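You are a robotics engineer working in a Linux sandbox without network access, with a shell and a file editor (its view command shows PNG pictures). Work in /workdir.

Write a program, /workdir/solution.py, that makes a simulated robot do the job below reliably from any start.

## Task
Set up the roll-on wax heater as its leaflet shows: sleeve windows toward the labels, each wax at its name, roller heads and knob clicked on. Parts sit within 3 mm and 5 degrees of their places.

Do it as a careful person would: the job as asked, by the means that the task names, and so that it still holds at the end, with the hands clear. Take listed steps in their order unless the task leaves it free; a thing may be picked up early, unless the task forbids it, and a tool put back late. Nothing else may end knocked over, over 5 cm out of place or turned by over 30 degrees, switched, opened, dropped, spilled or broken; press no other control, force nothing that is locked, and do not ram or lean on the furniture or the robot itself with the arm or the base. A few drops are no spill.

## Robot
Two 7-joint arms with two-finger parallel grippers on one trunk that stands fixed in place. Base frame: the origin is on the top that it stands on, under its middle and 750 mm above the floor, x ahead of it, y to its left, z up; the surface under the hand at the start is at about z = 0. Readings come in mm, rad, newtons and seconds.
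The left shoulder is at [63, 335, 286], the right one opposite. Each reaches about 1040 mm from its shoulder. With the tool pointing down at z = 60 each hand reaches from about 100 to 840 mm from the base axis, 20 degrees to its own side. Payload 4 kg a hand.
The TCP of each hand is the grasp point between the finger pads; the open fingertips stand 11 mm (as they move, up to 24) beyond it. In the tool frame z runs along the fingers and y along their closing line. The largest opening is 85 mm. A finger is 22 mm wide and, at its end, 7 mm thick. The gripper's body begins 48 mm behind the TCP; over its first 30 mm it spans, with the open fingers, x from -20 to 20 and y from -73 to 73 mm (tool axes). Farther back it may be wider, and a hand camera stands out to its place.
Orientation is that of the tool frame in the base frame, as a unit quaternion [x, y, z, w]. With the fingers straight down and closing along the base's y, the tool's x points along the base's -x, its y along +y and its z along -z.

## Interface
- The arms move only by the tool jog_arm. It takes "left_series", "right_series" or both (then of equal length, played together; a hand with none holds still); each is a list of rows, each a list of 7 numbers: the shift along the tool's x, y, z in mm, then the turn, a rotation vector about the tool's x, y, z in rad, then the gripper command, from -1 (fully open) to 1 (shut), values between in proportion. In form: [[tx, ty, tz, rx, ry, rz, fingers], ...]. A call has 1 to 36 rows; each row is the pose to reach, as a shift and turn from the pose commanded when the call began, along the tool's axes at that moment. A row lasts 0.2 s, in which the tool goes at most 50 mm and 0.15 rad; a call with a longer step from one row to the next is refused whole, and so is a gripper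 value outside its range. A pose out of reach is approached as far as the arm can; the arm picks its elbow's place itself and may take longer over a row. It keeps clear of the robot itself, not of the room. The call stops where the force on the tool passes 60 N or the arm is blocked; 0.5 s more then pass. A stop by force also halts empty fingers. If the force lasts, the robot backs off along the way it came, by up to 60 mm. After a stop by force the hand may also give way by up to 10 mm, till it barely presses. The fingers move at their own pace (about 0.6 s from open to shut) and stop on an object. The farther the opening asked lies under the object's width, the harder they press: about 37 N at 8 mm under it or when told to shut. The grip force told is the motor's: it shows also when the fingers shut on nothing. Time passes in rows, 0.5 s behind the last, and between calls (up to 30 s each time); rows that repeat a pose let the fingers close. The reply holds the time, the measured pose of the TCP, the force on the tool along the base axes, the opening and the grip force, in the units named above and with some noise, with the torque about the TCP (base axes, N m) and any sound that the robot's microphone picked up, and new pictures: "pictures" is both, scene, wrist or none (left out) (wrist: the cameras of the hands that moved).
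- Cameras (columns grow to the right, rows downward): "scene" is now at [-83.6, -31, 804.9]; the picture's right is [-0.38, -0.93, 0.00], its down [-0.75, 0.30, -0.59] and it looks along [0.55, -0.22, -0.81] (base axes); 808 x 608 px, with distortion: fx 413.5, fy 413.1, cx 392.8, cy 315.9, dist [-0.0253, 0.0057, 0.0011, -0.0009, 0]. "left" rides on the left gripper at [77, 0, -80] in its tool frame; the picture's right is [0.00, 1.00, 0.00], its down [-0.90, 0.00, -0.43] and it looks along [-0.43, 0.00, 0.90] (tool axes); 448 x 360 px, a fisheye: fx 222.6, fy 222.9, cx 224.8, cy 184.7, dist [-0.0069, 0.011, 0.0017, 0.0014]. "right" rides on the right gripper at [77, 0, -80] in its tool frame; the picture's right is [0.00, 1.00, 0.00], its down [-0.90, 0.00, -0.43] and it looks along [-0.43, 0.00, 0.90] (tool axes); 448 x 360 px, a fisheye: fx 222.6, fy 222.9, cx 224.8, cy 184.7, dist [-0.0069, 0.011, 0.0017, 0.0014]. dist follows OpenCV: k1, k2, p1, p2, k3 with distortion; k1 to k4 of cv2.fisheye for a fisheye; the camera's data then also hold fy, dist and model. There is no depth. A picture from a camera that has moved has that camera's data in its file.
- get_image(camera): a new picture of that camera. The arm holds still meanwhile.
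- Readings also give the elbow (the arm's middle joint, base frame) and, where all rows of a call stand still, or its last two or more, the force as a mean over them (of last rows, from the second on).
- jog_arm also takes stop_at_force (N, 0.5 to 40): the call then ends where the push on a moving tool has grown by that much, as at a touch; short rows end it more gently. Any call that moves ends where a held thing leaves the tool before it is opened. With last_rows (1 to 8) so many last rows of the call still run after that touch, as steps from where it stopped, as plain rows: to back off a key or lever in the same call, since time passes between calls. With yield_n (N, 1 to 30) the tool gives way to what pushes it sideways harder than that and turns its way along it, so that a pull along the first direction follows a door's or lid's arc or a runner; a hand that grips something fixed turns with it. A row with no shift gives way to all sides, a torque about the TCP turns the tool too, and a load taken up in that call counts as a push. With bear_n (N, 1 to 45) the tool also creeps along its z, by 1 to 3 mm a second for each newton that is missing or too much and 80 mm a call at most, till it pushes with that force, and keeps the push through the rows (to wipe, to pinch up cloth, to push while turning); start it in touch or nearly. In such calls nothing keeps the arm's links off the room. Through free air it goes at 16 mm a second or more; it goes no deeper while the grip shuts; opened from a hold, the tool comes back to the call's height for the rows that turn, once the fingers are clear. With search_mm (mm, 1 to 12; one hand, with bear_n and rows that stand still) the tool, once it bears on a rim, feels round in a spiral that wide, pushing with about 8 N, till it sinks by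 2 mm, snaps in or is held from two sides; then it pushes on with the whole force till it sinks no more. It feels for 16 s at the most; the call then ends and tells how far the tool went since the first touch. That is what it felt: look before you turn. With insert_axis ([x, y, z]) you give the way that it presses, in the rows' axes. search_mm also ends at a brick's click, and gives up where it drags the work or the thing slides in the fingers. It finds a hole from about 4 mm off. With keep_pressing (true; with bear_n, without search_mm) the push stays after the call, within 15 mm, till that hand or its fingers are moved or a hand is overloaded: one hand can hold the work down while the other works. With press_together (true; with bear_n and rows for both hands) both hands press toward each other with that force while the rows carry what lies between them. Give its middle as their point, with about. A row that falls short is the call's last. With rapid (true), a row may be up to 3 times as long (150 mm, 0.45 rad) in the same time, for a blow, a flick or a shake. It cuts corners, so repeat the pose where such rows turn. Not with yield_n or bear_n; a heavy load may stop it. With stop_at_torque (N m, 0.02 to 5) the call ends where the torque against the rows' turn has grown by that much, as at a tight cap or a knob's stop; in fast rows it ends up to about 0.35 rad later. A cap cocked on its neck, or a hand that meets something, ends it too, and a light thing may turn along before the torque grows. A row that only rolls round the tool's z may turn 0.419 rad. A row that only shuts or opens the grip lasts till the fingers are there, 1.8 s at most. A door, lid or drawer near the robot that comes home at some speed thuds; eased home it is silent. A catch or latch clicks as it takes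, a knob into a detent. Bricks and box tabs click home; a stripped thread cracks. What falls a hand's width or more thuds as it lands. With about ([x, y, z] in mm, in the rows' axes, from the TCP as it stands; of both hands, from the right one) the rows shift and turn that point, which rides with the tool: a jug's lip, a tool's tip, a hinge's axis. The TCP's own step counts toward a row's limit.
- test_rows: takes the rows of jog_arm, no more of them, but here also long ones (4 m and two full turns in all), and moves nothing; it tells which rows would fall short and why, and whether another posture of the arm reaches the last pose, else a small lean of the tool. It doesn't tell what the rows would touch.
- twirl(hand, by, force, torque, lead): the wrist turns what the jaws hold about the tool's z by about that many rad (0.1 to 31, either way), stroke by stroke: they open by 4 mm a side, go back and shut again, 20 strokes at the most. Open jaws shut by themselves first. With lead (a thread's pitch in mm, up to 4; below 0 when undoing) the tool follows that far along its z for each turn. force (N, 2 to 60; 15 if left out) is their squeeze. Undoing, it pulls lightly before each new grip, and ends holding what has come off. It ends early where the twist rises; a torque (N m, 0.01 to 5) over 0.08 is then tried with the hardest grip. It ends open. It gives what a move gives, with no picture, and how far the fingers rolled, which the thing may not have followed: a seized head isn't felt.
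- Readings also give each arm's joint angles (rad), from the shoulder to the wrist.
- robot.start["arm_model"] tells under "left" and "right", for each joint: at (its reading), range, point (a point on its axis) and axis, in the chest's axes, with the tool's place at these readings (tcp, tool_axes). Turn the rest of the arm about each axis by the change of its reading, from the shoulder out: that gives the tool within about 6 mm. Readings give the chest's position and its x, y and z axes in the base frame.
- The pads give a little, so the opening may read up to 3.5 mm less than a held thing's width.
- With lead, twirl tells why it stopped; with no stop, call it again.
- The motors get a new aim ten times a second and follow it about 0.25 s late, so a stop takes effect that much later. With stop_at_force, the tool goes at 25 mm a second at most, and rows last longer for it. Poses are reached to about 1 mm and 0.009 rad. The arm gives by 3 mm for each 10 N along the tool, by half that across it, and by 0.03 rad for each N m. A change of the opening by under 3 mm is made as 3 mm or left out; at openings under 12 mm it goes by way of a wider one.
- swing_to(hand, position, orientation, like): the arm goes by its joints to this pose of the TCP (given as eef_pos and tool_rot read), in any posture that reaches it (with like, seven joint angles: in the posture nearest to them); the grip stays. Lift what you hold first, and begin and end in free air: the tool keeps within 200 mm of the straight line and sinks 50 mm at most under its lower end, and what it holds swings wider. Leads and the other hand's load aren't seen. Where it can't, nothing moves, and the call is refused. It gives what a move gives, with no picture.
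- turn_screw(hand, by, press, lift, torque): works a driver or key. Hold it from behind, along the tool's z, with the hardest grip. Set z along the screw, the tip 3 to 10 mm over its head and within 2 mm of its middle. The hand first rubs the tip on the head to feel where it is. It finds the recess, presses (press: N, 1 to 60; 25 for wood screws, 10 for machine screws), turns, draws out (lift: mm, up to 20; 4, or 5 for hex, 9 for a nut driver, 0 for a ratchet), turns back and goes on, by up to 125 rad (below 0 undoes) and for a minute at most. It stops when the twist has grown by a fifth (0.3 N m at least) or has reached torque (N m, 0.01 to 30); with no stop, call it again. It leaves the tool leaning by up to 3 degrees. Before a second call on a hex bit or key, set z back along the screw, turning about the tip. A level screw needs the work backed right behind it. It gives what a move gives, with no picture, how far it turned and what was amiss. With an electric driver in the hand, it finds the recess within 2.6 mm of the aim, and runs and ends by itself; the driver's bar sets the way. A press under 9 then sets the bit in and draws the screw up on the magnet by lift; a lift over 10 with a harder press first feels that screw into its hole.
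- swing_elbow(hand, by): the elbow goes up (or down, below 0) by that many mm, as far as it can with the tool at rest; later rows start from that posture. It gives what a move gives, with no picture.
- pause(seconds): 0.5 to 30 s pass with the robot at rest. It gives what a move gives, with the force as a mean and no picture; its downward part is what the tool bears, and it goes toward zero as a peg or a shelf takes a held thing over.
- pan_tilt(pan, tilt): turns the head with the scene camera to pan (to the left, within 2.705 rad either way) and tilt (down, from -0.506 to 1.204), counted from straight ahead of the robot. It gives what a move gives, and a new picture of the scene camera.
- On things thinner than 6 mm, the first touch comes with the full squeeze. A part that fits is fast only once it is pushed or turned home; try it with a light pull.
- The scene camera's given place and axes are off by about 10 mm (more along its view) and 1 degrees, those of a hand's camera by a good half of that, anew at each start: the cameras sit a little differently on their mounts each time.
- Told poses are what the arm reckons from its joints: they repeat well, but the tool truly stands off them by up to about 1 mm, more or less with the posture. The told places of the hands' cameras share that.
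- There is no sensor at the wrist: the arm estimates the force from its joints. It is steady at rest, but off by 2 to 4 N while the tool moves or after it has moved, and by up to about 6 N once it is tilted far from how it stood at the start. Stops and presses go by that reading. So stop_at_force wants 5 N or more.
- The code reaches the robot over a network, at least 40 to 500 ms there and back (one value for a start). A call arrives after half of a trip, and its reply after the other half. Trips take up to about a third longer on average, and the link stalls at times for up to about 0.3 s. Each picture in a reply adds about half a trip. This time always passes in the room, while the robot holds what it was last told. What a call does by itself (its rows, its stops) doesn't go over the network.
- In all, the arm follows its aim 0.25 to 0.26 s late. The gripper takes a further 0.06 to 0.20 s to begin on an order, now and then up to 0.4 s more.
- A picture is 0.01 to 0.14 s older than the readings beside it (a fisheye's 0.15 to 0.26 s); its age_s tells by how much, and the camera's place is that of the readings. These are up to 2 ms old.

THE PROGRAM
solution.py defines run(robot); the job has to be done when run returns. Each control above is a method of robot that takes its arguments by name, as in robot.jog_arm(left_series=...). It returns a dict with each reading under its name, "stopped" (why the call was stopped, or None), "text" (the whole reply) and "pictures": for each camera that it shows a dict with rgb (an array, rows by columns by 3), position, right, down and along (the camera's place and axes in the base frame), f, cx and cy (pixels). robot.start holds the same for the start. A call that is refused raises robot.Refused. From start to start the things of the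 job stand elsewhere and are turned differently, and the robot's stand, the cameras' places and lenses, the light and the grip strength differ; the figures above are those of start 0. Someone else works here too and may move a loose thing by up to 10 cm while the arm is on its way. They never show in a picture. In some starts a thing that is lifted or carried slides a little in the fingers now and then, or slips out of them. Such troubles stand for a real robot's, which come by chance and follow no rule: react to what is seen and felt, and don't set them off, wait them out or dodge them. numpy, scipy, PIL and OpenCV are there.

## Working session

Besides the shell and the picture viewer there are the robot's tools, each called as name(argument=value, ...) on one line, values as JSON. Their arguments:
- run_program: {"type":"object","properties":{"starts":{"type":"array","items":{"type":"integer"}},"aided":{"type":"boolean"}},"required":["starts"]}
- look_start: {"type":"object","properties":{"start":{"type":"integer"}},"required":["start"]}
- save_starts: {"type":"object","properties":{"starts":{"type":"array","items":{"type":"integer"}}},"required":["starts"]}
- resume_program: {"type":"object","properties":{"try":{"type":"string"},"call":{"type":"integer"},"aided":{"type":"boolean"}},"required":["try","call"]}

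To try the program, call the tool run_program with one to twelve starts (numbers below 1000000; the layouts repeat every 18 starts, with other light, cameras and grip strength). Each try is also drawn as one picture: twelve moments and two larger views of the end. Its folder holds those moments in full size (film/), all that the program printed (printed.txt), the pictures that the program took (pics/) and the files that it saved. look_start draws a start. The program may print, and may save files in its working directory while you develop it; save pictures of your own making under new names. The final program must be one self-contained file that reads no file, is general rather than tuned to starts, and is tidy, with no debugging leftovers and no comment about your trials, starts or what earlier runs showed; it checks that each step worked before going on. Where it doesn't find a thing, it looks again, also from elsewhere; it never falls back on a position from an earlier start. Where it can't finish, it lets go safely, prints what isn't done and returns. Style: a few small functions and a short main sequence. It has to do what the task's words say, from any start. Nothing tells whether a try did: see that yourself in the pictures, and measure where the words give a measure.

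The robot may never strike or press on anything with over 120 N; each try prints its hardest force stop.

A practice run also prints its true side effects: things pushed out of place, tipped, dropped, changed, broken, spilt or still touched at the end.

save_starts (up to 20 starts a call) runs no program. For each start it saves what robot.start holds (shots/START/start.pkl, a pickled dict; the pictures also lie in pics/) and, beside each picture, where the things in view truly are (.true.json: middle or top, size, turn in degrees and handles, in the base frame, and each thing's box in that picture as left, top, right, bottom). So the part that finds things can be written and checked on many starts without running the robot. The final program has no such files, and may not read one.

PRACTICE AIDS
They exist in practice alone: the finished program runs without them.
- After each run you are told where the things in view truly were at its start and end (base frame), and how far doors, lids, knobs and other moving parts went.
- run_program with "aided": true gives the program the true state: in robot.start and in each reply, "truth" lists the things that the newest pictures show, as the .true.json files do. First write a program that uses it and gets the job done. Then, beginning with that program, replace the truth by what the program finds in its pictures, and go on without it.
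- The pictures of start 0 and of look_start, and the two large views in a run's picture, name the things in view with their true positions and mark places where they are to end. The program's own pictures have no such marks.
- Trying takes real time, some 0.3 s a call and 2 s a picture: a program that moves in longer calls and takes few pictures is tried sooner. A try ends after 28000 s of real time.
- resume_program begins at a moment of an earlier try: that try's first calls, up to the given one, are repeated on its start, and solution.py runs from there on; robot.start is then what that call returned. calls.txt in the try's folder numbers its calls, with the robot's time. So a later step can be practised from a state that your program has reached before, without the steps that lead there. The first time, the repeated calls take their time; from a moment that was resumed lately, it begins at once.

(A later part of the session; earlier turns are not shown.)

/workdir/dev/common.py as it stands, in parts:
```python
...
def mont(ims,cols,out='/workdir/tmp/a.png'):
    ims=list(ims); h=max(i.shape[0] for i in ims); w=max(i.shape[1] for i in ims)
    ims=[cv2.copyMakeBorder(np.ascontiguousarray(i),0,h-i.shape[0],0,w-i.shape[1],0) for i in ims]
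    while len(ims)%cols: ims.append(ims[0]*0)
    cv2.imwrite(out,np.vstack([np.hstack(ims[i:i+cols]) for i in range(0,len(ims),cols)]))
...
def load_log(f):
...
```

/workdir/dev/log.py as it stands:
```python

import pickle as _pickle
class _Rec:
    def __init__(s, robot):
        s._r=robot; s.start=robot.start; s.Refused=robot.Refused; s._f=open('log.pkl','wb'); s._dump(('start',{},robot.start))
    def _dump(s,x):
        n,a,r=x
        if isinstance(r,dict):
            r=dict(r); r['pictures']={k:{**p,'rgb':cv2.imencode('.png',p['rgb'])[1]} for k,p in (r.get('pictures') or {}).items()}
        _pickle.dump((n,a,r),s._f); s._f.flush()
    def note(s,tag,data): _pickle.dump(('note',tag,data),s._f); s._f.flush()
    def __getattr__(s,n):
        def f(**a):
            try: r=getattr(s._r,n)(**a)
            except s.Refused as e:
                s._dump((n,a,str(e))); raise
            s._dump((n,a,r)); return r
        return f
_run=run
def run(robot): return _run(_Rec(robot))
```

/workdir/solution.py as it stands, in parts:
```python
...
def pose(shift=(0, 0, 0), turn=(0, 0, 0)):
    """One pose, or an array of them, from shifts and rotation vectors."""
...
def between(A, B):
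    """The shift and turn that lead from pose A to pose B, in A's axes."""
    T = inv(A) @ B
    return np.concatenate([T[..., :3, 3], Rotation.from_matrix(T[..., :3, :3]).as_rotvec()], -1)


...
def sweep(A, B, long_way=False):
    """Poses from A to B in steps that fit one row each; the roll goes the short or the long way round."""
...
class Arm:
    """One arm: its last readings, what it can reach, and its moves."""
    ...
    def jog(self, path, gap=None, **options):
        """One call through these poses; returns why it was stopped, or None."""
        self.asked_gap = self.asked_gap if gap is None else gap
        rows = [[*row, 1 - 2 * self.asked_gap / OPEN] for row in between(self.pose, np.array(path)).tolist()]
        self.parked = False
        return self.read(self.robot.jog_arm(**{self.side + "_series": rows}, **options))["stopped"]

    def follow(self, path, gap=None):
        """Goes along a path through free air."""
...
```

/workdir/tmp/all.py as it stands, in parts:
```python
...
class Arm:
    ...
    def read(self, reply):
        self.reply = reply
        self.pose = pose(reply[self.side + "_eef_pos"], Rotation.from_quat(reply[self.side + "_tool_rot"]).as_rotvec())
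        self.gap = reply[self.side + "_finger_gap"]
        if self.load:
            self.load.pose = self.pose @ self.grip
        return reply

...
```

resume_program(try="006_start3", call=33, aided=true)

```text
start 3: the program crashed; ended at 82 s after 1 calls; force stops 0; side effects: none; picture: runs/007_start3/film.png
truly, at the start (base frame, mm): heater dock middle [505.0, -297.0, 32.0], turned -46.0 degrees; heating sleeve middle [196.0, -143.0, 52.0], turned -46.0 degrees; honey roll-on cartridge middle [771.0, -508.0, 63.0], turned -24.0 degrees; roller cover middle [268.0, -220.0, 20.0], turned -46.0 degrees; heating sleeve middle [230.0, -63.0, 52.0], turned -102.0 degrees; rose roll-on cartridge middle [543.0, -663.0, 55.0], turned -13.0 degrees; roller cover middle [337.0, -186.0, 20.0], turned 137.0 degrees; heating sleeve middle [418.0, -17.0, 44.0], turned -119.0 degrees; aloe roll-on cartridge middle [731.0, -573.0, 63.0], turned -99.0 degrees; roller cover middle [369.0, -122.0, 20.0], turned -46.0 degrees; roller head middle [529.0, -470.0, 23.0], turned 118.0 degrees; roller head middle [662.0, -521.0, 23.0], turned 103.0 degrees; roller head middle [712.0, -448.0, 23.0], turned -112.0 degrees; heat knob middle [364.0, -274.0, 18.0], turned 131.0 degrees; wax board middle [475.0, -326.0, 4.0], turned -46.0 degrees; wax heater leaflet middle [682.0, -197.0, 133.0], turned -43.0 degrees
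truly, at the end (base frame, mm): heater dock middle [505.0, -297.0, 32.0], turned -46.0 degrees; heating sleeve middle [438.0, -216.0, 68.0], turned -46.0 degrees; honey roll-on cartridge middle [771.0, -508.0, 63.0], turned -24.0 degrees; roller cover middle [268.0, -220.0, 20.0], turned -46.0 degrees; heating sleeve middle [230.0, -63.0, 52.0], turned -102.0 degrees; rose roll-on cartridge middle [543.0, -663.0, 55.0], turned -13.0 degrees; roller cover middle [337.0, -186.0, 20.0], turned 137.0 degrees; heating sleeve middle [418.0, -17.0, 44.0], turned -119.0 degrees; aloe roll-on cartridge middle [731.0, -573.0, 63.0], turned -99.0 degrees; roller cover middle [369.0, -122.0, 20.0], turned -46.0 degrees; roller head middle [529.0, -470.0, 23.0], turned 118.0 degrees; roller head middle [662.0, -521.0, 23.0], turned 103.0 degrees; roller head middle [712.0, -448.0, 23.0], turned -112.0 degrees; heat knob middle [597.0, -386.0, 54.0], turned 134.0 degrees; wax heater leaflet middle [682.0, -197.0, 133.0], turned -43.0 degrees; client towel middle [915.0, -635.0, 29.0], its own corners [[880.0, -735.0, 3.0], [914.0, -603.0, 3.0], [990.0, -504.0, 3.0], [858.0, -724.0, 29.0]], 19% lying open
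Traceback (most recent call last):
  File "solution.py", line 268, in run
    def run(robot): return _run(_Rec(robot))
                           ~~~~^^^^^^^^^^^^^
  File "solution.py", line 246, in run
    job(T('honey roll-on cartridge'),D@pose((-105,8,24)),26,86,any_,(80,20))
    ~~~^^^^^^^^^^^^^^^^^^^^^^^^^^^^^^^^^^^^^^^^^^^^^^^^^^^^^^^^^^^^^^^^^^^^^
  File "solution.py", line 234, in job
    goto(up(P,70),w+24); shot(); A.follow(sweep(A.pose,P)); A.jog([P],w-8); show('grip'); shot()
    ~~~~^^^^^^^^^^^^^^^
  File "solution.py", line 224, in goto
    A.follow(np.concatenate([sweep(A.pose,a),mid,sweep(b,P)]),gap)
    ~~~~~~~~^^^^^^^^^^^^^^^^^^^^^^^^^^^^^^^^^^^^^^^^^^^^^^^^^^^^^^
  File "solution.py", line 193, in follow
    raise Trouble(f"the {self.side} arm fell short of its aim")
<run_path>.Trouble: the right arm fell short of its aim
```

```bash
cd /workdir && sed -i "s/job(T('honey roll-on cartridge')/job(T('rose roll-on cartridge')/" dev/phys2.py && cat src/a* src/d* dev/phys2.py dev/log.py > solution.py
```

```text
(no output)
```

resume_program(try="006_start3", call=33, aided=true)

```text
start 3: the program ran to its end; ended at 179 s after 42 calls; force stops 0; side effects: none; picture: runs/008_start3/film.png
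truly, at the start (base frame, mm): heater dock middle [505.0, -297.0, 32.0], turned -46.0 degrees; heating sleeve middle [196.0, -143.0, 52.0], turned -46.0 degrees; honey roll-on cartridge middle [771.0, -508.0, 63.0], turned -24.0 degrees; roller cover middle [268.0, -220.0, 20.0], turned -46.0 degrees; heating sleeve middle [230.0, -63.0, 52.0], turned -102.0 degrees; rose roll-on cartridge middle [543.0, -663.0, 55.0], turned -13.0 degrees; roller cover middle [337.0, -186.0, 20.0], turned 137.0 degrees; heating sleeve middle [418.0, -17.0, 44.0], turned -119.0 degrees; aloe roll-on cartridge middle [731.0, -573.0, 63.0], turned -99.0 degrees; roller cover middle [369.0, -122.0, 20.0], turned -46.0 degrees; roller head middle [529.0, -470.0, 23.0], turned 118.0 degrees; roller head middle [662.0, -521.0, 23.0], turned 103.0 degrees; roller head middle [712.0, -448.0, 23.0], turned -112.0 degrees; heat knob middle [364.0, -274.0, 18.0], turned 131.0 degrees; wax board middle [475.0, -326.0, 4.0], turned -46.0 degrees; wax heater leaflet middle [682.0, -197.0, 133.0], turned -43.0 degrees
truly, at the end (base frame, mm): heater dock middle [505.0, -296.0, 32.0], turned -46.0 degrees; heating sleeve middle [437.0, -215.0, 68.0], turned -46.0 degrees; honey roll-on cartridge middle [771.0, -508.0, 63.0], turned -24.0 degrees; roller cover middle [437.0, -215.0, 166.0], turned -47.0 degrees; heating sleeve middle [230.0, -63.0, 52.0], turned -102.0 degrees; rose roll-on cartridge middle [437.0, -215.0, 89.0], turned -46.0 degrees; roller cover middle [337.0, -186.0, 20.0], turned 137.0 degrees; heating sleeve middle [418.0, -17.0, 44.0], turned -119.0 degrees; aloe roll-on cartridge middle [731.0, -573.0, 63.0], turned -99.0 degrees; roller cover middle [369.0, -122.0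, 20.0], turned -46.0 degrees; roller head middle [437.0, -215.0, 156.0], turned 133.0 degrees; roller head middle [662.0, -521.0, 23.0], turned 103.0 degrees; roller head middle [712.0, -448.0, 23.0], turned -112.0 degrees; heat knob middle [597.0, -386.0, 54.0], turned 134.0 degrees; wax board middle [475.0, -326.0, 4.0], turned -46.0 degrees; wax heater leaflet middle [682.0, -197.0, 133.0], turned -43.0 degrees
grip z 110.9 F [0.0, 0.3, 2.8] gap 26.0 48.2  [] 
hover z 229.5 F [0.9, 0.5, -1.7] gap 26.0 47.8  [] 
down 80.4 z 222.9 F [0.7, 0.4, 1.0] gap 26.0 47.8 : the force on the tool changed by as muc [] 
search 2.1 z 144.6 F [1.0, 1.0, 5.2] gap 26.0 48.2  ['the right tool went since the first touch: [-0.4, 0.9, -77.9]'] ['stopped', 'text', 'time', 'chest position', 'chest axes', 'head pan, tilt', 'truth', 'pictures']
 rel [-0.1  -0.35 -2.06  0.   -0.01 -0.  ]
open z 144.5 F [0.9, 0.3, 0.2] gap 40.0 0.1  [] 
    heater dock [505.0, -297.0, 32.0] -46.0 0 [8.0, 55.0]
    heating sleeve [437.0, -215.0, 68.0] -46.0 0 [24.0, 112.0]
    rose roll-on cartridge [437.0, -215.0, 89.0] -46.0 0 [34.0, 144.0]
grip z 35.1 F [0.6, -0.1, 0.6] gap 32.0 48.2  [] 
hover z 175.3 F [0.4, 0.2, 0.6] gap 32.0 47.6  [] 
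down 9.2 z 169.2 F [0.0, -1.1, -0.1] gap 32.0 47.7 : the force on the tool changed by as muc [] 
search 9.0 z 169.0 F [0.1, -1.2, 10.8] gap 32.0 47.7  ['the right tool went since the first touch: [1.4, 2.6, -0.3]'] ['stopped', 'text', 'time', 'chest position', 'chest axes', 'head pan, tilt', 'truth', 'pictures']
 rel [-0.72 -3.73 -8.97  0.    0.    0.02]
open z 169.1 F [0.5, 1.0, 0.5] gap 46.0 0.1  [] 
    heater dock [505.0, -296.0, 32.0] -46.0 0 [8.0, 55.0]
    heating sleeve [437.0, -215.0, 68.0] -46.0 0 [24.0, 112.0]
    rose roll-on cartridge [437.0, -215.0, 89.0] -47.0 0 [34.0, 144.0]
    roller head [437.0, -214.0, 156.0] 133.0 1 [142.0, 171.0]
grip z 37.5 F [0.7, 2.5, 0.9] gap 32.0 47.7  [] 
hover z 198.9 F [0.9, 0.3, 0.6] gap 32.0 48.0  [] 
down 7.5 z 182.5 F [1.6, 1.1, 0.3] gap 32.0 48.0 : the force on the tool changed by as muc [] 
search 7.3 z 182.3 F [1.1, -0.8, 10.2] gap 32.0 48.0  ['the right tool went since the first touch: [-1.4, 1.4, -0.1]'] ['stopped', 'text', 'time', 'chest position', 'chest axes', 'head pan, tilt', 'truth', 'pictures']
 rel [-1.65 -0.18 -7.27  0.    0.    0.02]
open z 182.3 F [-0.1, 1.8, 0.8] gap 45.6 0.0  [] 
    heater dock [505.0, -296.0, 32.0] -46.0 0 [8.0, 55.0]
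    heating sleeve [437.0, -215.0, 68.0] -46.0 0 [24.0, 112.0]
    roller cover [437.0, -215.0, 166.0] -47.0 0 [154.0, 178.0]
    rose roll-on cartridge [437.0, -215.0, 89.0] -46.0 0 [34.0, 144.0]
    roller head [437.0, -215.0, 156.0] 133.0 0 [142.0, 171.0]
```

```bash
cd /workdir && python3 - <<'EOF'
exec(open('/workdir/dev/common.py').read())
L=load_log('runs/008_start3/log.pkl')
ims=[cv2.resize(r['pictures']['right']['rgb'][::-1,::-1,::-1][20:260,104:344],None,fx=1.6,fy=1.6,interpolation=cv2.INTER_CUBIC) for n,a,r in L if n=='get_image']
print(len(ims)); mont([ims[i] for i in (0,1,2,4,5,6,7,8,9,10,11,14,15,16,17)],5)
EOF
cat runs/008_start3/calls.txt | tr '\n' ';'
```

```text
18
1 1.4 s jog_arm;2 9.2 s swing_to;3 10.8 s jog_arm;4 18.9 s swing_to;5 23.6 s jog_arm;6 23.8 s get_image;7 25.2 s jog_arm;8 26.6 s jog_arm;9 26.9 s get_image;10 32.5 s jog_arm;11 34.0 s jog_arm;12 34.2 s get_image;13 36.1 s jog_arm;14 36.2 s get_image;15 48.3 s jog_arm;16 48.5 s get_image;17 50.4 s jog_arm;18 51.6 s jog_arm;19 51.9 s get_image;20 57.6 s jog_arm;21 59.3 s jog_arm;22 59.5 s get_image;23 60.9 s jog_arm;24 62.3 s jog_arm;25 62.5 s get_image;26 68.1 s jog_arm;27 68.3 s get_image;28 69.7 s jog_arm;29 69.9 s get_image;30 74.5 s jog_arm;31 74.7 s get_image;32 75.9 s jog_arm;33 77.2 s jog_arm;34 82.3 s jog_arm;35 82.7 s get_image;36 84.2 s jog_arm;37 85.6 s jog_arm;38 85.8 s get_image;39 91.4 s jog_arm;40 91.6 s get_image;41 93.1 s jog_arm;42 93.3 s get_image;43 105.5 s jog_arm;44 105.7 s get_image;45 107.3 s jog_arm;46 108.8 s jog_arm;47 109.0 s get_image;48 113.4 s jog_arm;49 113.5 s get_image;50 114.9 s jog_arm;51 116.3 s jog_arm;52 116.5 s get_image;53 121.8 s jog_arm;54 121.9 s get_image;55 123.5 s jog_arm;56 123.7 s get_image;57 141.0 s jog_arm;58 141.3 s get_image;59 143.1 s jog_arm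;60 144.4 s jog_arm;61 144.6 s get_image;62 148.3 s jog_arm;63 148.5 s get_image;64 149.9 s jog_arm;65 151.3 s jog_arm;66 151.5 s get_image;67 155.7 s jog_arm;68 155.9 s get_image;69 157.9 s jog_arm;70 158.1 s get_image;71 175.4 s jog_arm;72 175.6 s get_image;73 177.2 s jog_arm;74 178.5 s jog_arm;75 178.8 s get_image;
```

View /workdir/tmp/a.png

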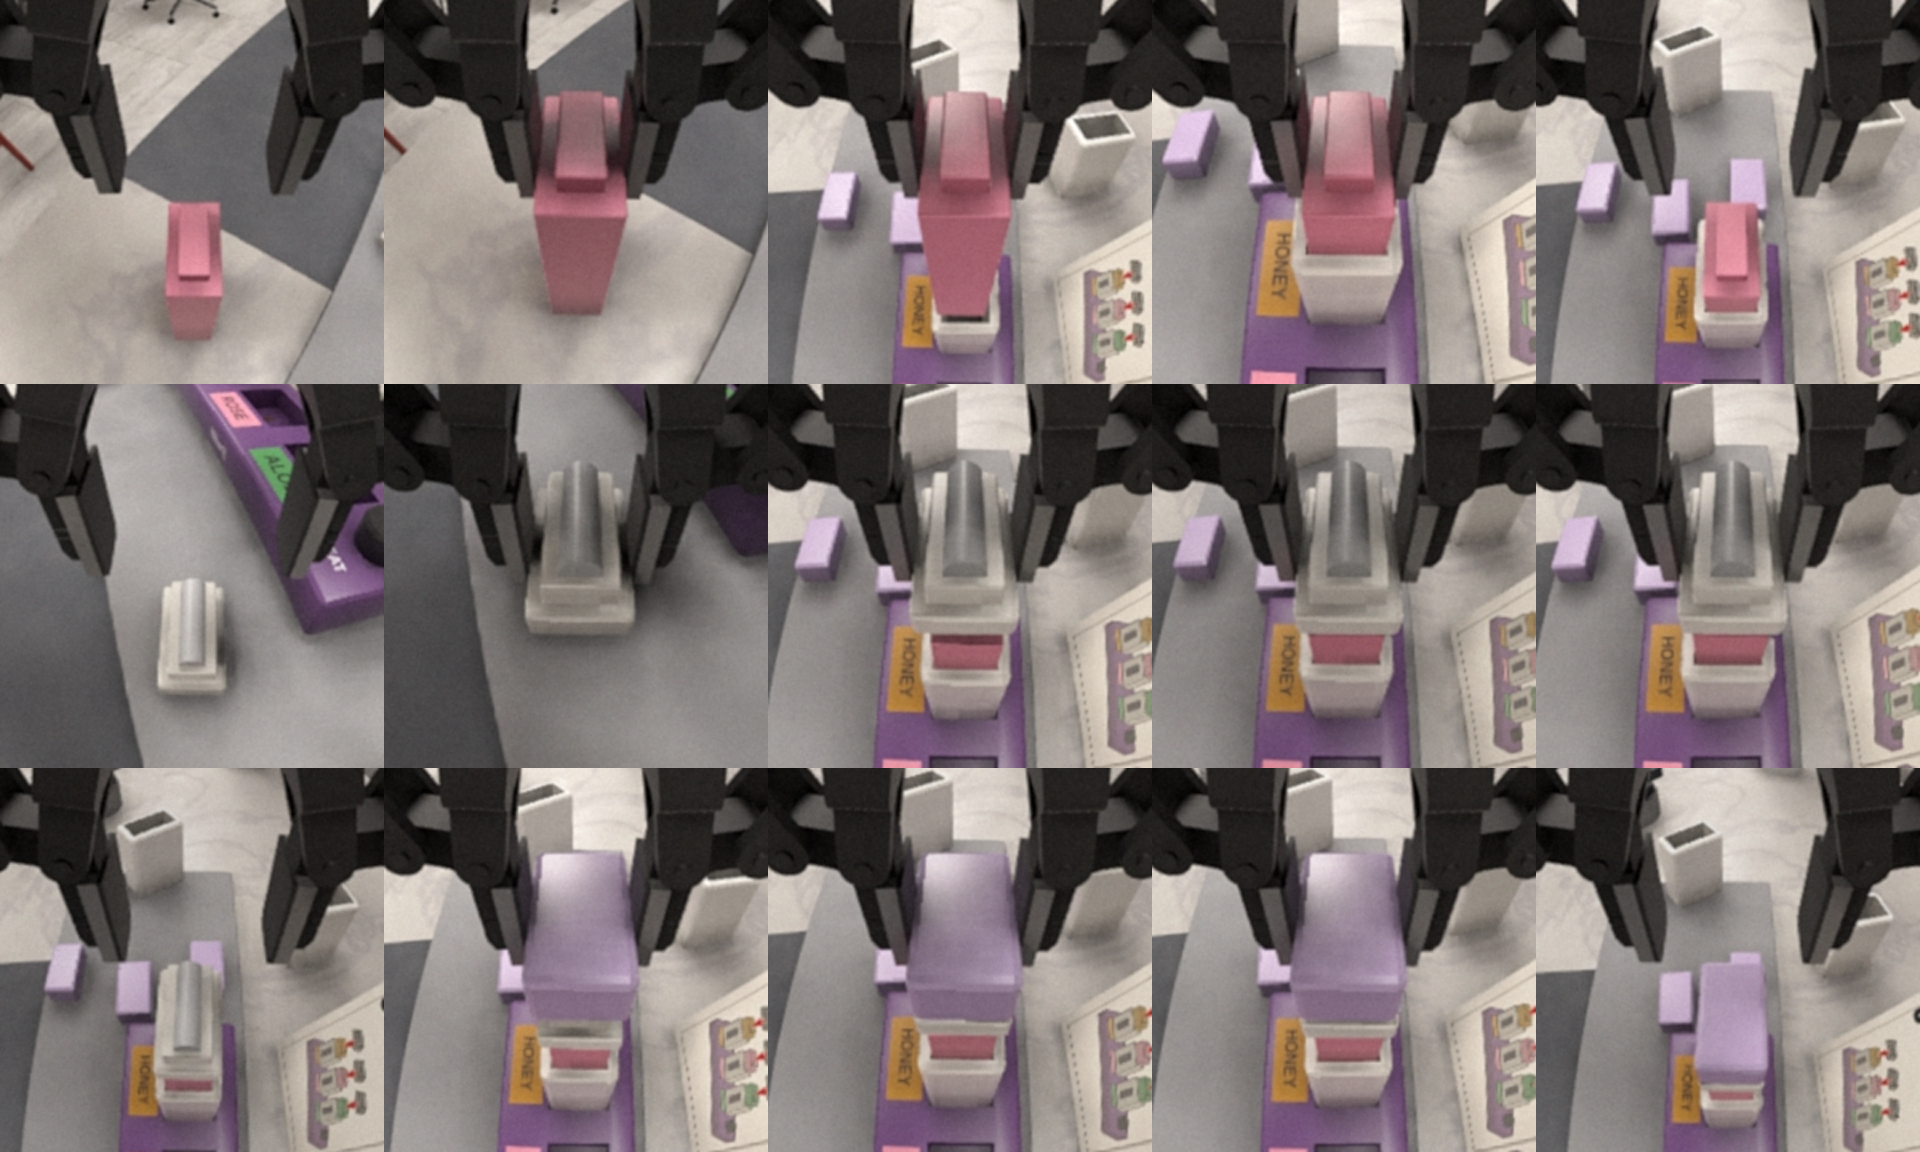

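```bash
cd /workdir && cat > dev/phys3.py <<'EOF'
def run(robot):
    A=Arm(robot,'right'); P=A.pose.copy()
    def show(tag,st=None):
        r=A.reply; print(tag,between(P,A.pose)[:3].round(1),'F',r['right_contact_force'],'gap',A.gap,(st or '')[29:70],[l for l in r['text'].split('\n') if not any(l.startswith(k) for k in ('left_','right_','time','chest','head ','stopped','right joints'))],r['time'],[k for k in r if 'left' not in k and 'right' not in k][6:])
    def tr():
        r=robot.get_image(camera='right')
        for t in r['truth']:
            if norm(np.array(t['centre'][:2])-(437,-215))<12 and 'head' in t['name']: print('   ',t['name'],t['centre'],t['yaw'],t['tilt'],t['foot_top_z'])
    A.asked_gap=24
    for f in (15,22,30,37,45):
        st=A.jog([A.pose]*3,bear_n=f); show('bear %d'%f,st); tr()
    A.jog([A.pose],50); A.follow(sweep(A.pose,pose((0,0,40))@A.pose)); A.jog([A.pose],0); show('shut')
    st=A.jog([pose((0,0,-d))@A.pose for d in (5,10,15,20,25,30)],stop_at_force=8); show('touch',st); tr()
    st=A.jog([A.pose]*3,bear_n=45); show('bear',st); tr()
    st=A.jog([pose((0,0,-d))@A.pose for d in (3,6,9,12,15,18,21,24)],stop_at_force=40); show('push',st); tr()
    st=A.jog([pose((0,0,-d))@A.pose for d in (2,4,6,8,10,12,14,16,18,20,22,24,26)]); show('push60',st); tr()
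EOF
cat src/a* src/d* dev/phys3.py dev/log.py > solution.py
```

```text
(no output)
```

resume_program(try="008_start3", call=55, aided=true)

```text
start 3: the program crashed; ended at 135 s after 12 calls; force stops 0; side effects: none; picture: runs/009_start3/film.png
truly, at the start (base frame, mm): heater dock middle [505.0, -297.0, 32.0], turned -46.0 degrees; heating sleeve middle [196.0, -143.0, 52.0], turned -46.0 degrees; honey roll-on cartridge middle [771.0, -508.0, 63.0], turned -24.0 degrees; roller cover middle [268.0, -220.0, 20.0], turned -46.0 degrees; heating sleeve middle [230.0, -63.0, 52.0], turned -102.0 degrees; rose roll-on cartridge middle [543.0, -663.0, 55.0], turned -13.0 degrees; roller cover middle [337.0, -186.0, 20.0], turned 137.0 degrees; heating sleeve middle [418.0, -17.0, 44.0], turned -119.0 degrees; aloe roll-on cartridge middle [731.0, -573.0, 63.0], turned -99.0 degrees; roller cover middle [369.0, -122.0, 20.0], turned -46.0 degrees; roller head middle [529.0, -470.0, 23.0], turned 118.0 degrees; roller head middle [662.0, -521.0, 23.0], turned 103.0 degrees; roller head middle [712.0, -448.0, 23.0], turned -112.0 degrees; heat knob middle [364.0, -274.0, 18.0], turned 131.0 degrees; wax board middle [475.0, -326.0, 4.0], turned -46.0 degrees; wax heater leaflet middle [682.0, -197.0, 133.0], turned -43.0 degrees
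truly, at the end (base frame, mm): heater dock middle [505.0, -296.0, 32.0], turned -46.0 degrees; heating sleeve middle [438.0, -215.0, 68.0], turned -46.0 degrees; honey roll-on cartridge middle [772.0, -508.0, 63.0], turned -24.0 degrees; roller cover middle [268.0, -219.0, 20.0], turned -46.0 degrees; heating sleeve middle [230.0, -63.0, 52.0], turned -102.0 degrees; rose roll-on cartridge middle [439.0, -215.0, 89.0], turned -46.0 degrees; roller cover middle [337.0, -186.0, 20.0], turned 137.0 degrees; heating sleeve middle [418.0, -17.0, 44.0], turned -119.0 degrees; aloe roll-on cartridge middle [732.0, -573.0, 63.0], turned -99.0 degrees; roller cover middle [369.0, -122.0, 20.0], turned -46.0 degrees; roller head middle [439.0, -215.0, 150.0], turned 134.0 degrees; roller head middle [662.0, -521.0, 23.0], turned 103.0 degrees; roller head middle [713.0, -448.0, 23.0], turned -112.0 degrees; heat knob middle [597.0, -386.0, 54.0], turned 134.0 degrees; wax board middle [475.0, -326.0, 4.0], turned -46.0 degrees; wax heater leaflet middle [682.0, -197.0, 133.0], turned -43.0 degrees
bear 15 [ 0.1 -0.9  0.4] F [-1.3, -2.1, 15.6] gap 32.0  [] 124.8 ['truth', 'pictures']
    roller head [438.0, -214.0, 156.0] 134.0 0 [142.0, 171.0]
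bear 22 [ 0.3 -1.2  1.8] F [-3.0, -2.8, 22.1] gap 32.0  [] 126.4 ['truth', 'pictures']
    roller head [439.0, -214.0, 155.0] 134.0 0 [141.0, 170.0]
bear 30 [ 0.5 -1.8  2.8] F [-3.7, -2.8, 29.9] gap 32.0  [] 128.0 ['truth', 'pictures']
    roller head [439.0, -214.0, 154.0] 134.0 0 [139.0, 169.0]
bear 37 [ 0.4 -1.7  6.9] F [-4.7, -2.7, 35.1] gap 32.0  ['heard: snap'] 129.5 ['heard', 'truth', 'pictures']
    roller head [440.0, -214.0, 150.0] 134.0 1 [135.0, 165.0]
bear 45 [ 0.7 -2.1  8.6] F [-6.1, -3.6, 43.2] gap 32.0  [] 131.1 ['truth', 'pictures']
    roller head [440.0, -214.0, 150.0] 134.0 1 [135.0, 165.0]
Traceback (most recent call last):
  File "solution.py", line 244, in run
    def run(robot): return _run(_Rec(robot))
                           ~~~~^^^^^^^^^^^^^
  File "solution.py", line 220, in run
    A.jog([A.pose],50); A.follow(sweep(A.pose,pose((0,0,40))@A.pose)); A.jog([A.pose],0); show('shut')
                        ~~~~~~~~^^^^^^^^^^^^^^^^^^^^^^^^^^^^^^^^^^^^^
  File "solution.py", line 193, in follow
    raise Trouble(f"the {self.side} arm fell short of its aim")
<run_path>.Trouble: the right arm fell short of its aim
```

```bash
cd /workdir && python3 - <<'EOF'
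exec(open('/workdir/dev/common.py').read())
L=load_log('runs/009_start3/log.pkl')
for n,a,r in L:
    if n!='get_image': print(n,{k:(np.round(v[-1],1).tolist() if k.endswith('series') else v) for k,v in a.items()},r['right_eef_pos'],r['right_contact_force'],r['right_finger_gap'],r.get('heard'),r['stopped'])
print(L[7][2]['text'])
EOF
```

```text
start {} [438.5, -215.8, 169.2] [0.0, -1.1, -0.1] 32.0 None stopped in row 3 (right hand): the force on the tool changed by as much as was asked; the commanded pose now lies on the row's line, as far along as the tool got
jog_arm {'right_series': [0.0, -0.0, 0.0, -0.0, -0.0, 0.0, 0.4], 'bear_n': 15} [439.2, -215.2, 168.8] [-1.3, -2.1, 15.6] 32.0 None None
jog_arm {'right_series': [0.0, -0.0, 0.0, 0.0, 0.0, -0.0, 0.4], 'bear_n': 22} [439.6, -215.2, 167.4] [-3.0, -2.8, 22.1] 32.0 None None
jog_arm {'right_series': [0.0, -0.0, 0.0, -0.0, -0.0, 0.0, 0.4], 'bear_n': 30} [440.1, -214.9, 166.4] [-3.7, -2.8, 29.9] 32.0 None None
jog_arm {'right_series': [0.0, 0.0, 0.0, 0.0, 0.0, -0.0, 0.4], 'bear_n': 37} [440.0, -214.9, 162.3] [-4.7, -2.7, 35.1] 32.0 snap None
jog_arm {'right_series': [-0.0, 0.0, 0.0, 0.0, -0.0, -0.0, 0.4], 'bear_n': 45} [440.5, -214.8, 160.6] [-6.1, -3.6, 43.2] 32.0 None None
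jog_arm {'right_series': [-0.0, -0.0, 0.0, 0.0, -0.0, -0.0, -0.2]} [440.4, -214.8, 161.1] [0.8, 0.4, 0.6] 50.0 None None
jog_arm {'right_series': [0.4, -0.2, -40.0, -0.0, -0.0, 0.0, -0.2]} [437.8, -215.5, 179.4] [0.5, 0.6, -0.1] 50.0 None None
time: 129.5
left_eef_pos: [359.8, 529.7, 415.7]
left_tool_rot: [0.956, 0.294, 0.0, 0.002]
left_contact_force: [-0.2, 0.0, -0.2]
left_mean force: [-0.21, -0.05, -0.19]
left_wrist_torque: [-0.01, -0.17, -0.16]
left_finger_gap: 85.2
left_gripper_force: 0.1
left_joint angles: [-0.534, 0.11, 0.07, 1.395, -0.01, 1.639, 0.005]
left_elbow: [96.8, 357.9, 704.1]
right_eef_pos: [440.0, -214.9, 162.3]
right_tool_rot: [0.92, -0.392, 0.002, -0.003]
right_contact_force: [-4.7, -2.7, 35.1]
right_mean force: [-4.05, -2.5, 31.77]
right_wrist_torque: [-0.11, 0.41, 0.24]
right_finger_gap: 32.0
right_gripper_force: 48.1
right_joint angles: [-0.005, 0.417, -0.398, 1.888, 0.206, 0.869, -1.302]
right_elbow: [228.0, -337.1, 672.0]
right joints allow a turn about the tool's z of: [3.142, -5.236]
chest position: [-0.1, -0.0, 285.8]
chest axes: [[1.0, 0.0, 0.0005], [0.0, 1.0, -0.0002], [-0.0005, 0.0002, 1.0]]
head pan, tilt: [-0.557, 0.895]
heard: snap
```

```bash
cd /workdir && cat > dev/phys3.py <<'EOF'
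def run(robot):
    A=Arm(robot,'right'); P=A.pose.copy()
    def show(tag,st=None):
        r=A.reply; print(tag,between(P,A.pose)[:3].round(1),'F',r['right_contact_force'],(st or '')[29:50],r.get('heard'),r['time'])
    def tr():
        r=robot.get_image(camera='right')
        for t in r['truth']:
            if norm(np.array(t['centre'][:2])-(437,-215))<12 and 'head' in t['name']: print('   ',t['name'],t['centre'],t['yaw'],t['tilt'],t['foot_top_z'])
    A.asked_gap=24
    for x,y in [(0,0),(0,1),(0,2),(0,-1),(0,-2),(1,0),(2,0),(-1,0),(-2,0)]:
        A.jog([P@pose((x,y,0))]); A.jog([P@pose((x,y,0))])
        st=A.jog([P@pose((x,y,d)) for d in np.arange(1,9)*1.5],stop_at_force=7); show('%s'%((x,y),))
        A.jog([A.pose@pose((0,0,-6))])
    A.jog([P]); A.jog([P])
    st=A.jog([P@pose((0,0,d)) for d in np.arange(1,9)*1.5],stop_at_force=7); show('touch')
    st=A.jog([A.pose]*3,bear_n=45); show('bear',st); tr()
    robot.pause(seconds=.5); st=A.jog([A.pose]*2); show('still',st)
    st=A.jog([A.pose@pose((0,0,-1))]*2); show('up 1',st)
    st=A.jog([A.pose@pose((0,0,-4))]*2); show('up 4',st)
    st=A.jog([A.pose],50); show('open',st)
    st=A.jog([A.pose@pose((0,0,-30))]*2); show('up 30',st)
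    st=A.jog([A.pose@pose((0,0,-10))]*2); show('up 10',st)
    A.jog([A.pose],0); show('shut')
    st=A.jog([pose((0,0,-d))@A.pose for d in (5,10,15,20,25,30)],stop_at_force=8); show('touch',st); tr()
    for k in range(8):
        st=A.jog([A.pose@pose((0,0,2))]); show('push 2',st)
EOF
cat src/a* src/d* dev/phys3.py dev/log.py > solution.py
```

```text
(no output)
```

resume_program(try="008_start3", call=53, aided=true)

```text
start 3: the program ran to its end; ended at 188 s after 59 calls; force stops 0; side effects: none; picture: runs/010_start3/film.png
truly, at the start (base frame, mm): heater dock middle [505.0, -297.0, 32.0], turned -46.0 degrees; heating sleeve middle [196.0, -143.0, 52.0], turned -46.0 degrees; honey roll-on cartridge middle [771.0, -508.0, 63.0], turned -24.0 degrees; roller cover middle [268.0, -220.0, 20.0], turned -46.0 degrees; heating sleeve middle [230.0, -63.0, 52.0], turned -102.0 degrees; rose roll-on cartridge middle [543.0, -663.0, 55.0], turned -13.0 degrees; roller cover middle [337.0, -186.0, 20.0], turned 137.0 degrees; heating sleeve middle [418.0, -17.0, 44.0], turned -119.0 degrees; aloe roll-on cartridge middle [731.0, -573.0, 63.0], turned -99.0 degrees; roller cover middle [369.0, -122.0, 20.0], turned -46.0 degrees; roller head middle [529.0, -470.0, 23.0], turned 118.0 degrees; roller head middle [662.0, -521.0, 23.0], turned 103.0 degrees; roller head middle [712.0, -448.0, 23.0], turned -112.0 degrees; heat knob middle [364.0, -274.0, 18.0], turned 131.0 degrees; wax board middle [475.0, -326.0, 4.0], turned -46.0 degrees; wax heater leaflet middle [682.0, -197.0, 133.0], turned -43.0 degrees
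truly, at the end (base frame, mm): heater dock middle [505.0, -297.0, 32.0], turned -46.0 degrees; heating sleeve middle [437.0, -215.0, 68.0], turned -46.0 degrees; honey roll-on cartridge middle [771.0, -508.0, 63.0], turned -24.0 degrees; roller cover middle [268.0, -220.0, 20.0], turned -46.0 degrees; heating sleeve middle [230.0, -63.0, 52.0], turned -102.0 degrees; rose roll-on cartridge middle [437.0, -215.0, 89.0], turned -46.0 degrees; roller cover middle [337.0, -186.0, 20.0], turned 137.0 degrees; heating sleeve middle [418.0, -17.0, 44.0], turned -119.0 degrees; aloe roll-on cartridge middle [731.0, -573.0, 63.0], turned -99.0 degrees; roller cover middle [369.0, -122.0, 20.0], turned -46.0 degrees; roller head middle [529.0, -469.0, 23.0], turned 118.0 degrees; roller head middle [662.0, -521.0, 23.0], turned 103.0 degrees; roller head middle [712.0, -448.0, 23.0], turned -112.0 degrees; heat knob middle [597.0, -386.0, 54.0], turned 134.0 degrees; wax board middle [475.0, -326.0, 4.0], turned -46.0 degrees; wax heater leaflet middle [682.0, -197.0, 133.0], turned -43.0 degrees
(0, 0) [-0.5 -0.1 11.7] F [0.8, -0.3, 1.3]  None 122.2
(0, 1) [ 0.3  0.6 11.8] F [0.8, 1.4, 0.5]  None 127.2
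(0, 2) [-0.1  2.  11.4] F [0.6, 0.0, 0.2]  None 132.2
(0, -1) [-0.1 -0.3 11.6] F [0.9, 1.0, 1.2]  None 137.2
(0, -2) [ 0.3 -2.3 11.3] F [-0.2, 0.9, 0.8]  None 142.2
(1, 0) [ 0.8  0.  12.3] F [-0.4, 1.1, -0.2]  None 147.1
(2, 0) [ 1.7 -0.9 11.8] F [0.1, 2.0, 0.9]  None 152.1
(-1, 0) [-0.8 -0.1 11.8] F [1.2, 0.8, 0.4]  None 157.0
(-2, 0) [-2.4  0.1 12.1] F [0.6, -0.7, 0.6]  None 162.0
touch [-0.1 -0.2 11.9] F [1.4, 1.3, 0.2]  None 167.0
bear [ 0.1 -0.  29.7] F [1.2, 0.3, 0.5]  None 168.2
still [ 0.2  0.  29.3] F [1.3, 0.4, 0.5]  None 170.9
up 1 [ 0.2  0.  29.3] F [1.2, 0.2, 0.5]  None 172.0
up 4 [-0.2  0.1 25. ] F [0.9, 0.5, 0.4]  None 173.1
open [-0.3  0.1 25. ] F [0.7, 1.2, 0.8]  None 174.4
up 30 [-0.   0.1 -5.7] F [0.3, 1.9, 0.7]  None 175.5
up 10 [ -0.2   0.3 -15.4] F [1.5, 2.0, 0.3]  None 176.5
shut [ -0.1   0.3 -15.4] F [1.4, 2.0, 0.1]  None 178.0
touch [-0.3 -0.2 14.9] F [-0.5, 0.9, 0.3]  None 179.9
push 2 [-0.3 -0.3 16.5] F [-0.4, 0.4, 0.5]  None 181.1
push 2 [-0.3 -0.  18.6] F [-0.8, 0.8, 0.6]  None 182.0
push 2 [-0.3 -0.1 20.8] F [-1.2, 0.6, 0.6]  None 182.9
push 2 [-0.6  1.1 23. ] F [-0.9, 0.4, 0.4]  None 183.8
push 2 [ 0.3  0.6 25. ] F [-0.4, 0.8, 0.3]  None 184.7
push 2 [-0.3  0.5 27.1] F [0.2, 0.4, 0.1]  None 185.8
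push 2 [-0.3  0.7 28.9] F [0.1, 0.4, 0.3]  None 186.7
push 2 [-0.3  0.7 31. ] F [-0.1, 0.8, -0.2]  None 187.6
```

```bash
cd /workdir && python3 - <<'EOF'
exec(open('/workdir/dev/common.py').read())
L=load_log('runs/010_start3/log.pkl')
print(L[0][2]['text'])
ims=[r['pictures']['right']['rgb'][::-1,::-1,::-1] for n,a,r in L if n=='get_image']
mont(ims,2)
EOF
sed -n 46,56p runs/010_start3/calls.txt
```

```text
time: 118.0
left_eef_pos: [360.0, 529.6, 415.5]
left_tool_rot: [0.956, 0.294, 0.0, 0.002]
left_contact_force: [-0.2, -0.1, -0.1]
left_wrist_torque: [0.0, -0.16, -0.15]
left_finger_gap: 85.2
left_gripper_force: 0.1
left_joint angles: [-0.534, 0.11, 0.07, 1.395, -0.01, 1.639, 0.005]
left_elbow: [96.8, 357.9, 704.1]
right_eef_pos: [528.9, -470.5, 129.9]
right_tool_rot: [0.856, -0.517, 0.002, 0.002]
right_contact_force: [1.0, 0.4, 1.1]
right_wrist_torque: [0.05, 0.04, -0.02]
right_finger_gap: 24.0
right_gripper_force: 0.1
right_joint angles: [-0.429, 0.621, -0.218, 1.614, 0.166, 0.92, -0.937]
right_elbow: [280.0, -436.1, 629.0]
right joints allow a turn about the tool's z of: [3.142, -4.712]
chest position: [0.0, -0.1, 285.8]
chest axes: [[1.0, 0.0, 0.0], [0.0, 1.0, 0.0], [0.0, 0.0, 1.0]]
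head pan, tilt: [-0.557, 0.895]
stopped in row 4 (right hand): the held thing left the tool; the commanded pose is now the measured one
46 108.8 s jog_arm
47 109.0 s get_image
48 113.4 s jog_arm
49 113.5 s get_image
50 114.9 s jog_arm
51 116.3 s jog_arm
52 116.5 s get_image
53 118.0 s jog_arm
54 119.0 s jog_arm
55 119.8 s jog_arm
56 122.2 s jog_arm
```

View /workdir/runs/010_start3/film.png

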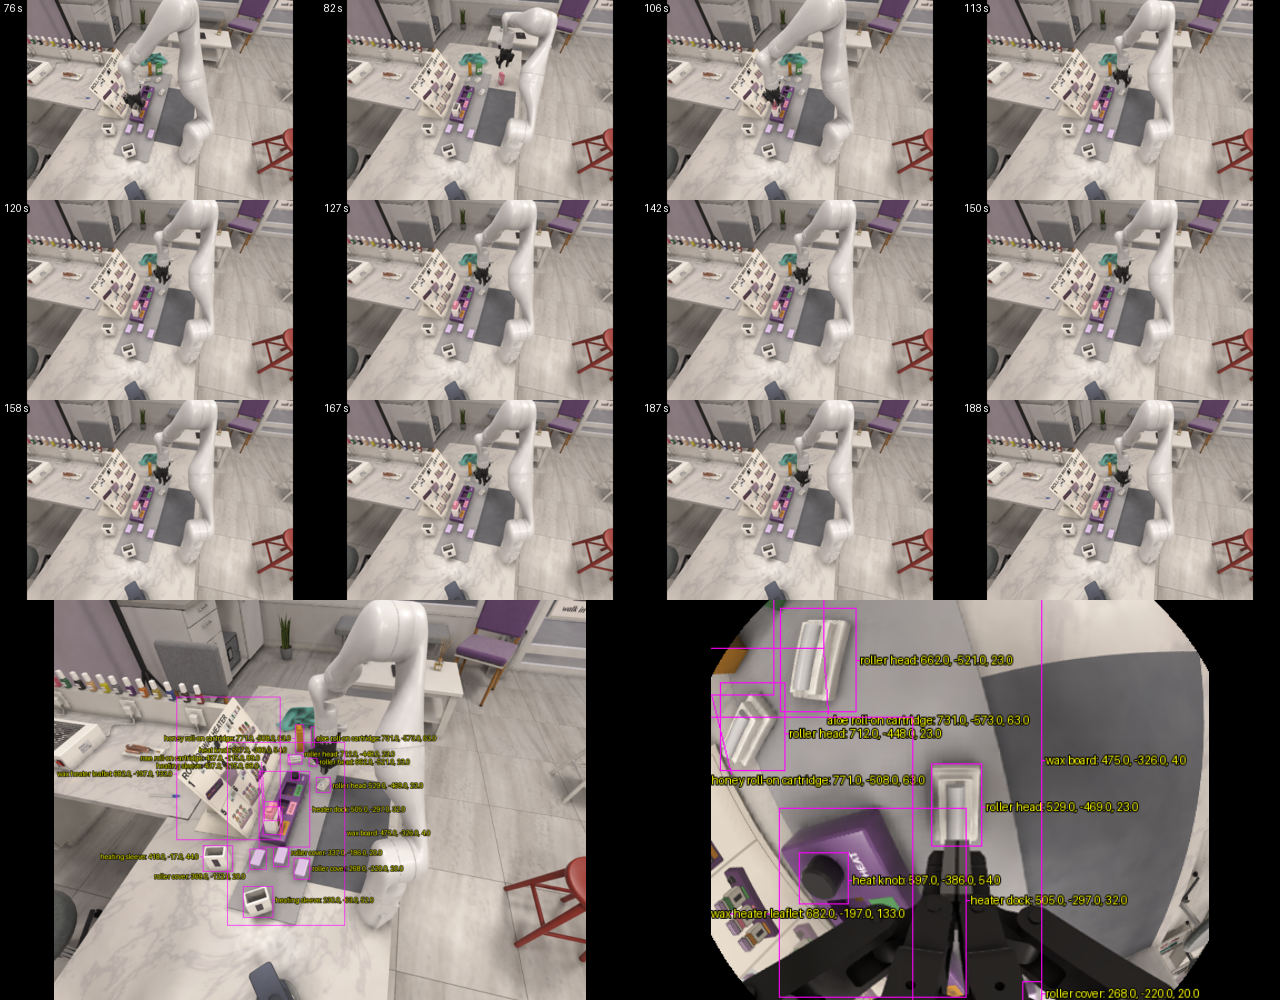

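```bash
cd /workdir && sed -i "s/P=A.pose.copy()/P=A.pose@pose((0,0,-6))/" dev/phys3.py && cat src/a* src/d* dev/phys3.py dev/log.py > solution.py
```

```text
(no output)
```

resume_program(try="008_start3", call=55, aided=true)

```text
start 3: the program ran to its end; ended at 191 s after 59 calls; force stops 0; side effects: wx head0 is still touched; picture: runs/011_start3/film.png
truly, at the start (base frame, mm): heater dock middle [505.0, -297.0, 32.0], turned -46.0 degrees; heating sleeve middle [196.0, -143.0, 52.0], turned -46.0 degrees; honey roll-on cartridge middle [771.0, -508.0, 63.0], turned -24.0 degrees; roller cover middle [268.0, -220.0, 20.0], turned -46.0 degrees; heating sleeve middle [230.0, -63.0, 52.0], turned -102.0 degrees; rose roll-on cartridge middle [543.0, -663.0, 55.0], turned -13.0 degrees; roller cover middle [337.0, -186.0, 20.0], turned 137.0 degrees; heating sleeve middle [418.0, -17.0, 44.0], turned -119.0 degrees; aloe roll-on cartridge middle [731.0, -573.0, 63.0], turned -99.0 degrees; roller cover middle [369.0, -122.0, 20.0], turned -46.0 degrees; roller head middle [529.0, -470.0, 23.0], turned 118.0 degrees; roller head middle [662.0, -521.0, 23.0], turned 103.0 degrees; roller head middle [712.0, -448.0, 23.0], turned -112.0 degrees; heat knob middle [364.0, -274.0, 18.0], turned 131.0 degrees; wax board middle [475.0, -326.0, 4.0], turned -46.0 degrees; wax heater leaflet middle [682.0, -197.0, 133.0], turned -43.0 degrees
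truly, at the end (base frame, mm): heater dock middle [505.0, -296.0, 31.0], turned -46.0 degrees; heating sleeve middle [439.0, -215.0, 68.0], turned -46.0 degrees; honey roll-on cartridge middle [772.0, -508.0, 63.0], turned -24.0 degrees; roller cover middle [268.0, -219.0, 20.0], turned -46.0 degrees; heating sleeve middle [230.0, -63.0, 52.0], turned -102.0 degrees; rose roll-on cartridge middle [440.0, -215.0, 89.0], turned -46.0 degrees; roller cover middle [337.0, -186.0, 20.0], turned 137.0 degrees; heating sleeve middle [418.0, -17.0, 44.0], turned -119.0 degrees; aloe roll-on cartridge middle [732.0, -573.0, 63.0], turned -99.0 degrees; roller cover middle [369.0, -122.0, 20.0], turned -46.0 degrees; roller head middle [440.0, -215.0, 150.0], turned 134.0 degrees; roller head middle [662.0, -521.0, 23.0], turned 103.0 degrees; roller head middle [713.0, -448.0, 23.0], turned -112.0 degrees; heat knob middle [597.0, -386.0, 54.0], turned 134.0 degrees; wax board middle [475.0, -326.0, 4.0], turned -46.0 degrees; wax heater leaflet middle [682.0, -197.0, 133.0], turned -43.0 degrees
(0, 0) [-0.3 -1.1  4.9] F [-0.1, -0.6, 0.0]  None 127.3
(0, 1) [0.4 0.9 5.3] F [0.6, 0.3, 1.5]  None 132.1
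(0, 2) [0.5 1.3 5.3] F [0.4, 0.6, 2.3]  None 136.9
(0, -1) [ 0.2 -1.6  4.6] F [0.3, 1.5, 1.7]  None 141.9
(0, -2) [-0.7 -2.7  4.3] F [0.0, 0.3, 1.5]  None 146.7
(1, 0) [ 1.1 -0.6  5. ] F [0.0, 1.6, 2.5]  None 151.5
(2, 0) [ 2.  -0.4  4.2] F [0.4, 1.6, 2.4]  None 156.3
(-1, 0) [-0.8 -0.6  5.3] F [1.0, 2.0, 1.2]  None 161.3
(-2, 0) [-2.1 -0.3  4.3] F [0.0, 0.3, 0.8]  None 165.9
touch [ 0.8 -0.7  5.3] F [1.0, 0.7, 0.5]  None 170.8
bear [ 0.6 -1.3 12.4] F [-3.2, 0.2, 21.2]  snap 172.2
    roller head [439.0, -214.0, 150.0] 134.0 0 [136.0, 165.0]
still [ 0.8 -1.6 12.5] F [-2.4, 0.1, 20.3]  None 174.8
up 1 [ 0.9 -1.5 12.5] F [-2.3, 0.1, 20.3]  None 175.9
up 4 [ 0.8 -1.4 12.4] F [-0.3, 0.4, 11.4]  None 177.0
open [ 0.8 -1.3 12.3] F [1.4, 1.2, -1.3]  None 178.5
up 30 [  0.4  -0.5 -11.6] F [-0.5, 1.4, -0.1]  None 179.6
up 10 [  0.6  -0.2 -22.1] F [0.1, 1.5, 0.5]  None 180.7
shut [  0.6  -0.4 -22. ] F [0.0, 1.5, 0.3]  None 182.0
touch [  0.6  -0.7 -13.8] F [-0.6, 0.4, 2.5] : the force on the to None 183.4
    roller head [439.0, -215.0, 151.0] 134.0 0 [136.0, 165.0]
push 2 [  0.7  -0.7 -13.8] F [-0.8, 0.9, 5.4]  None 184.6
push 2 [  0.9  -1.2 -13.7] F [-1.2, 0.7, 9.2]  None 185.5
push 2 [  1.   -1.3 -13.7] F [-1.8, 1.2, 13.2]  None 186.4
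push 2 [  0.9  -1.5 -13.6] F [-1.8, 0.4, 17.0]  None 187.2
push 2 [  0.9  -1.9 -13.5] F [-2.6, 0.0, 21.2]  None 188.2
push 2 [  1.1  -1.9 -13.4] F [-3.2, 0.4, 25.1]  None 189.0
push 2 [  1.2  -2.2 -13.4] F [-4.1, 0.2, 29.2]  None 189.9
push 2 [  1.3  -2.4 -13.3] F [-4.7, -0.1, 31.5]  None 190.8
```

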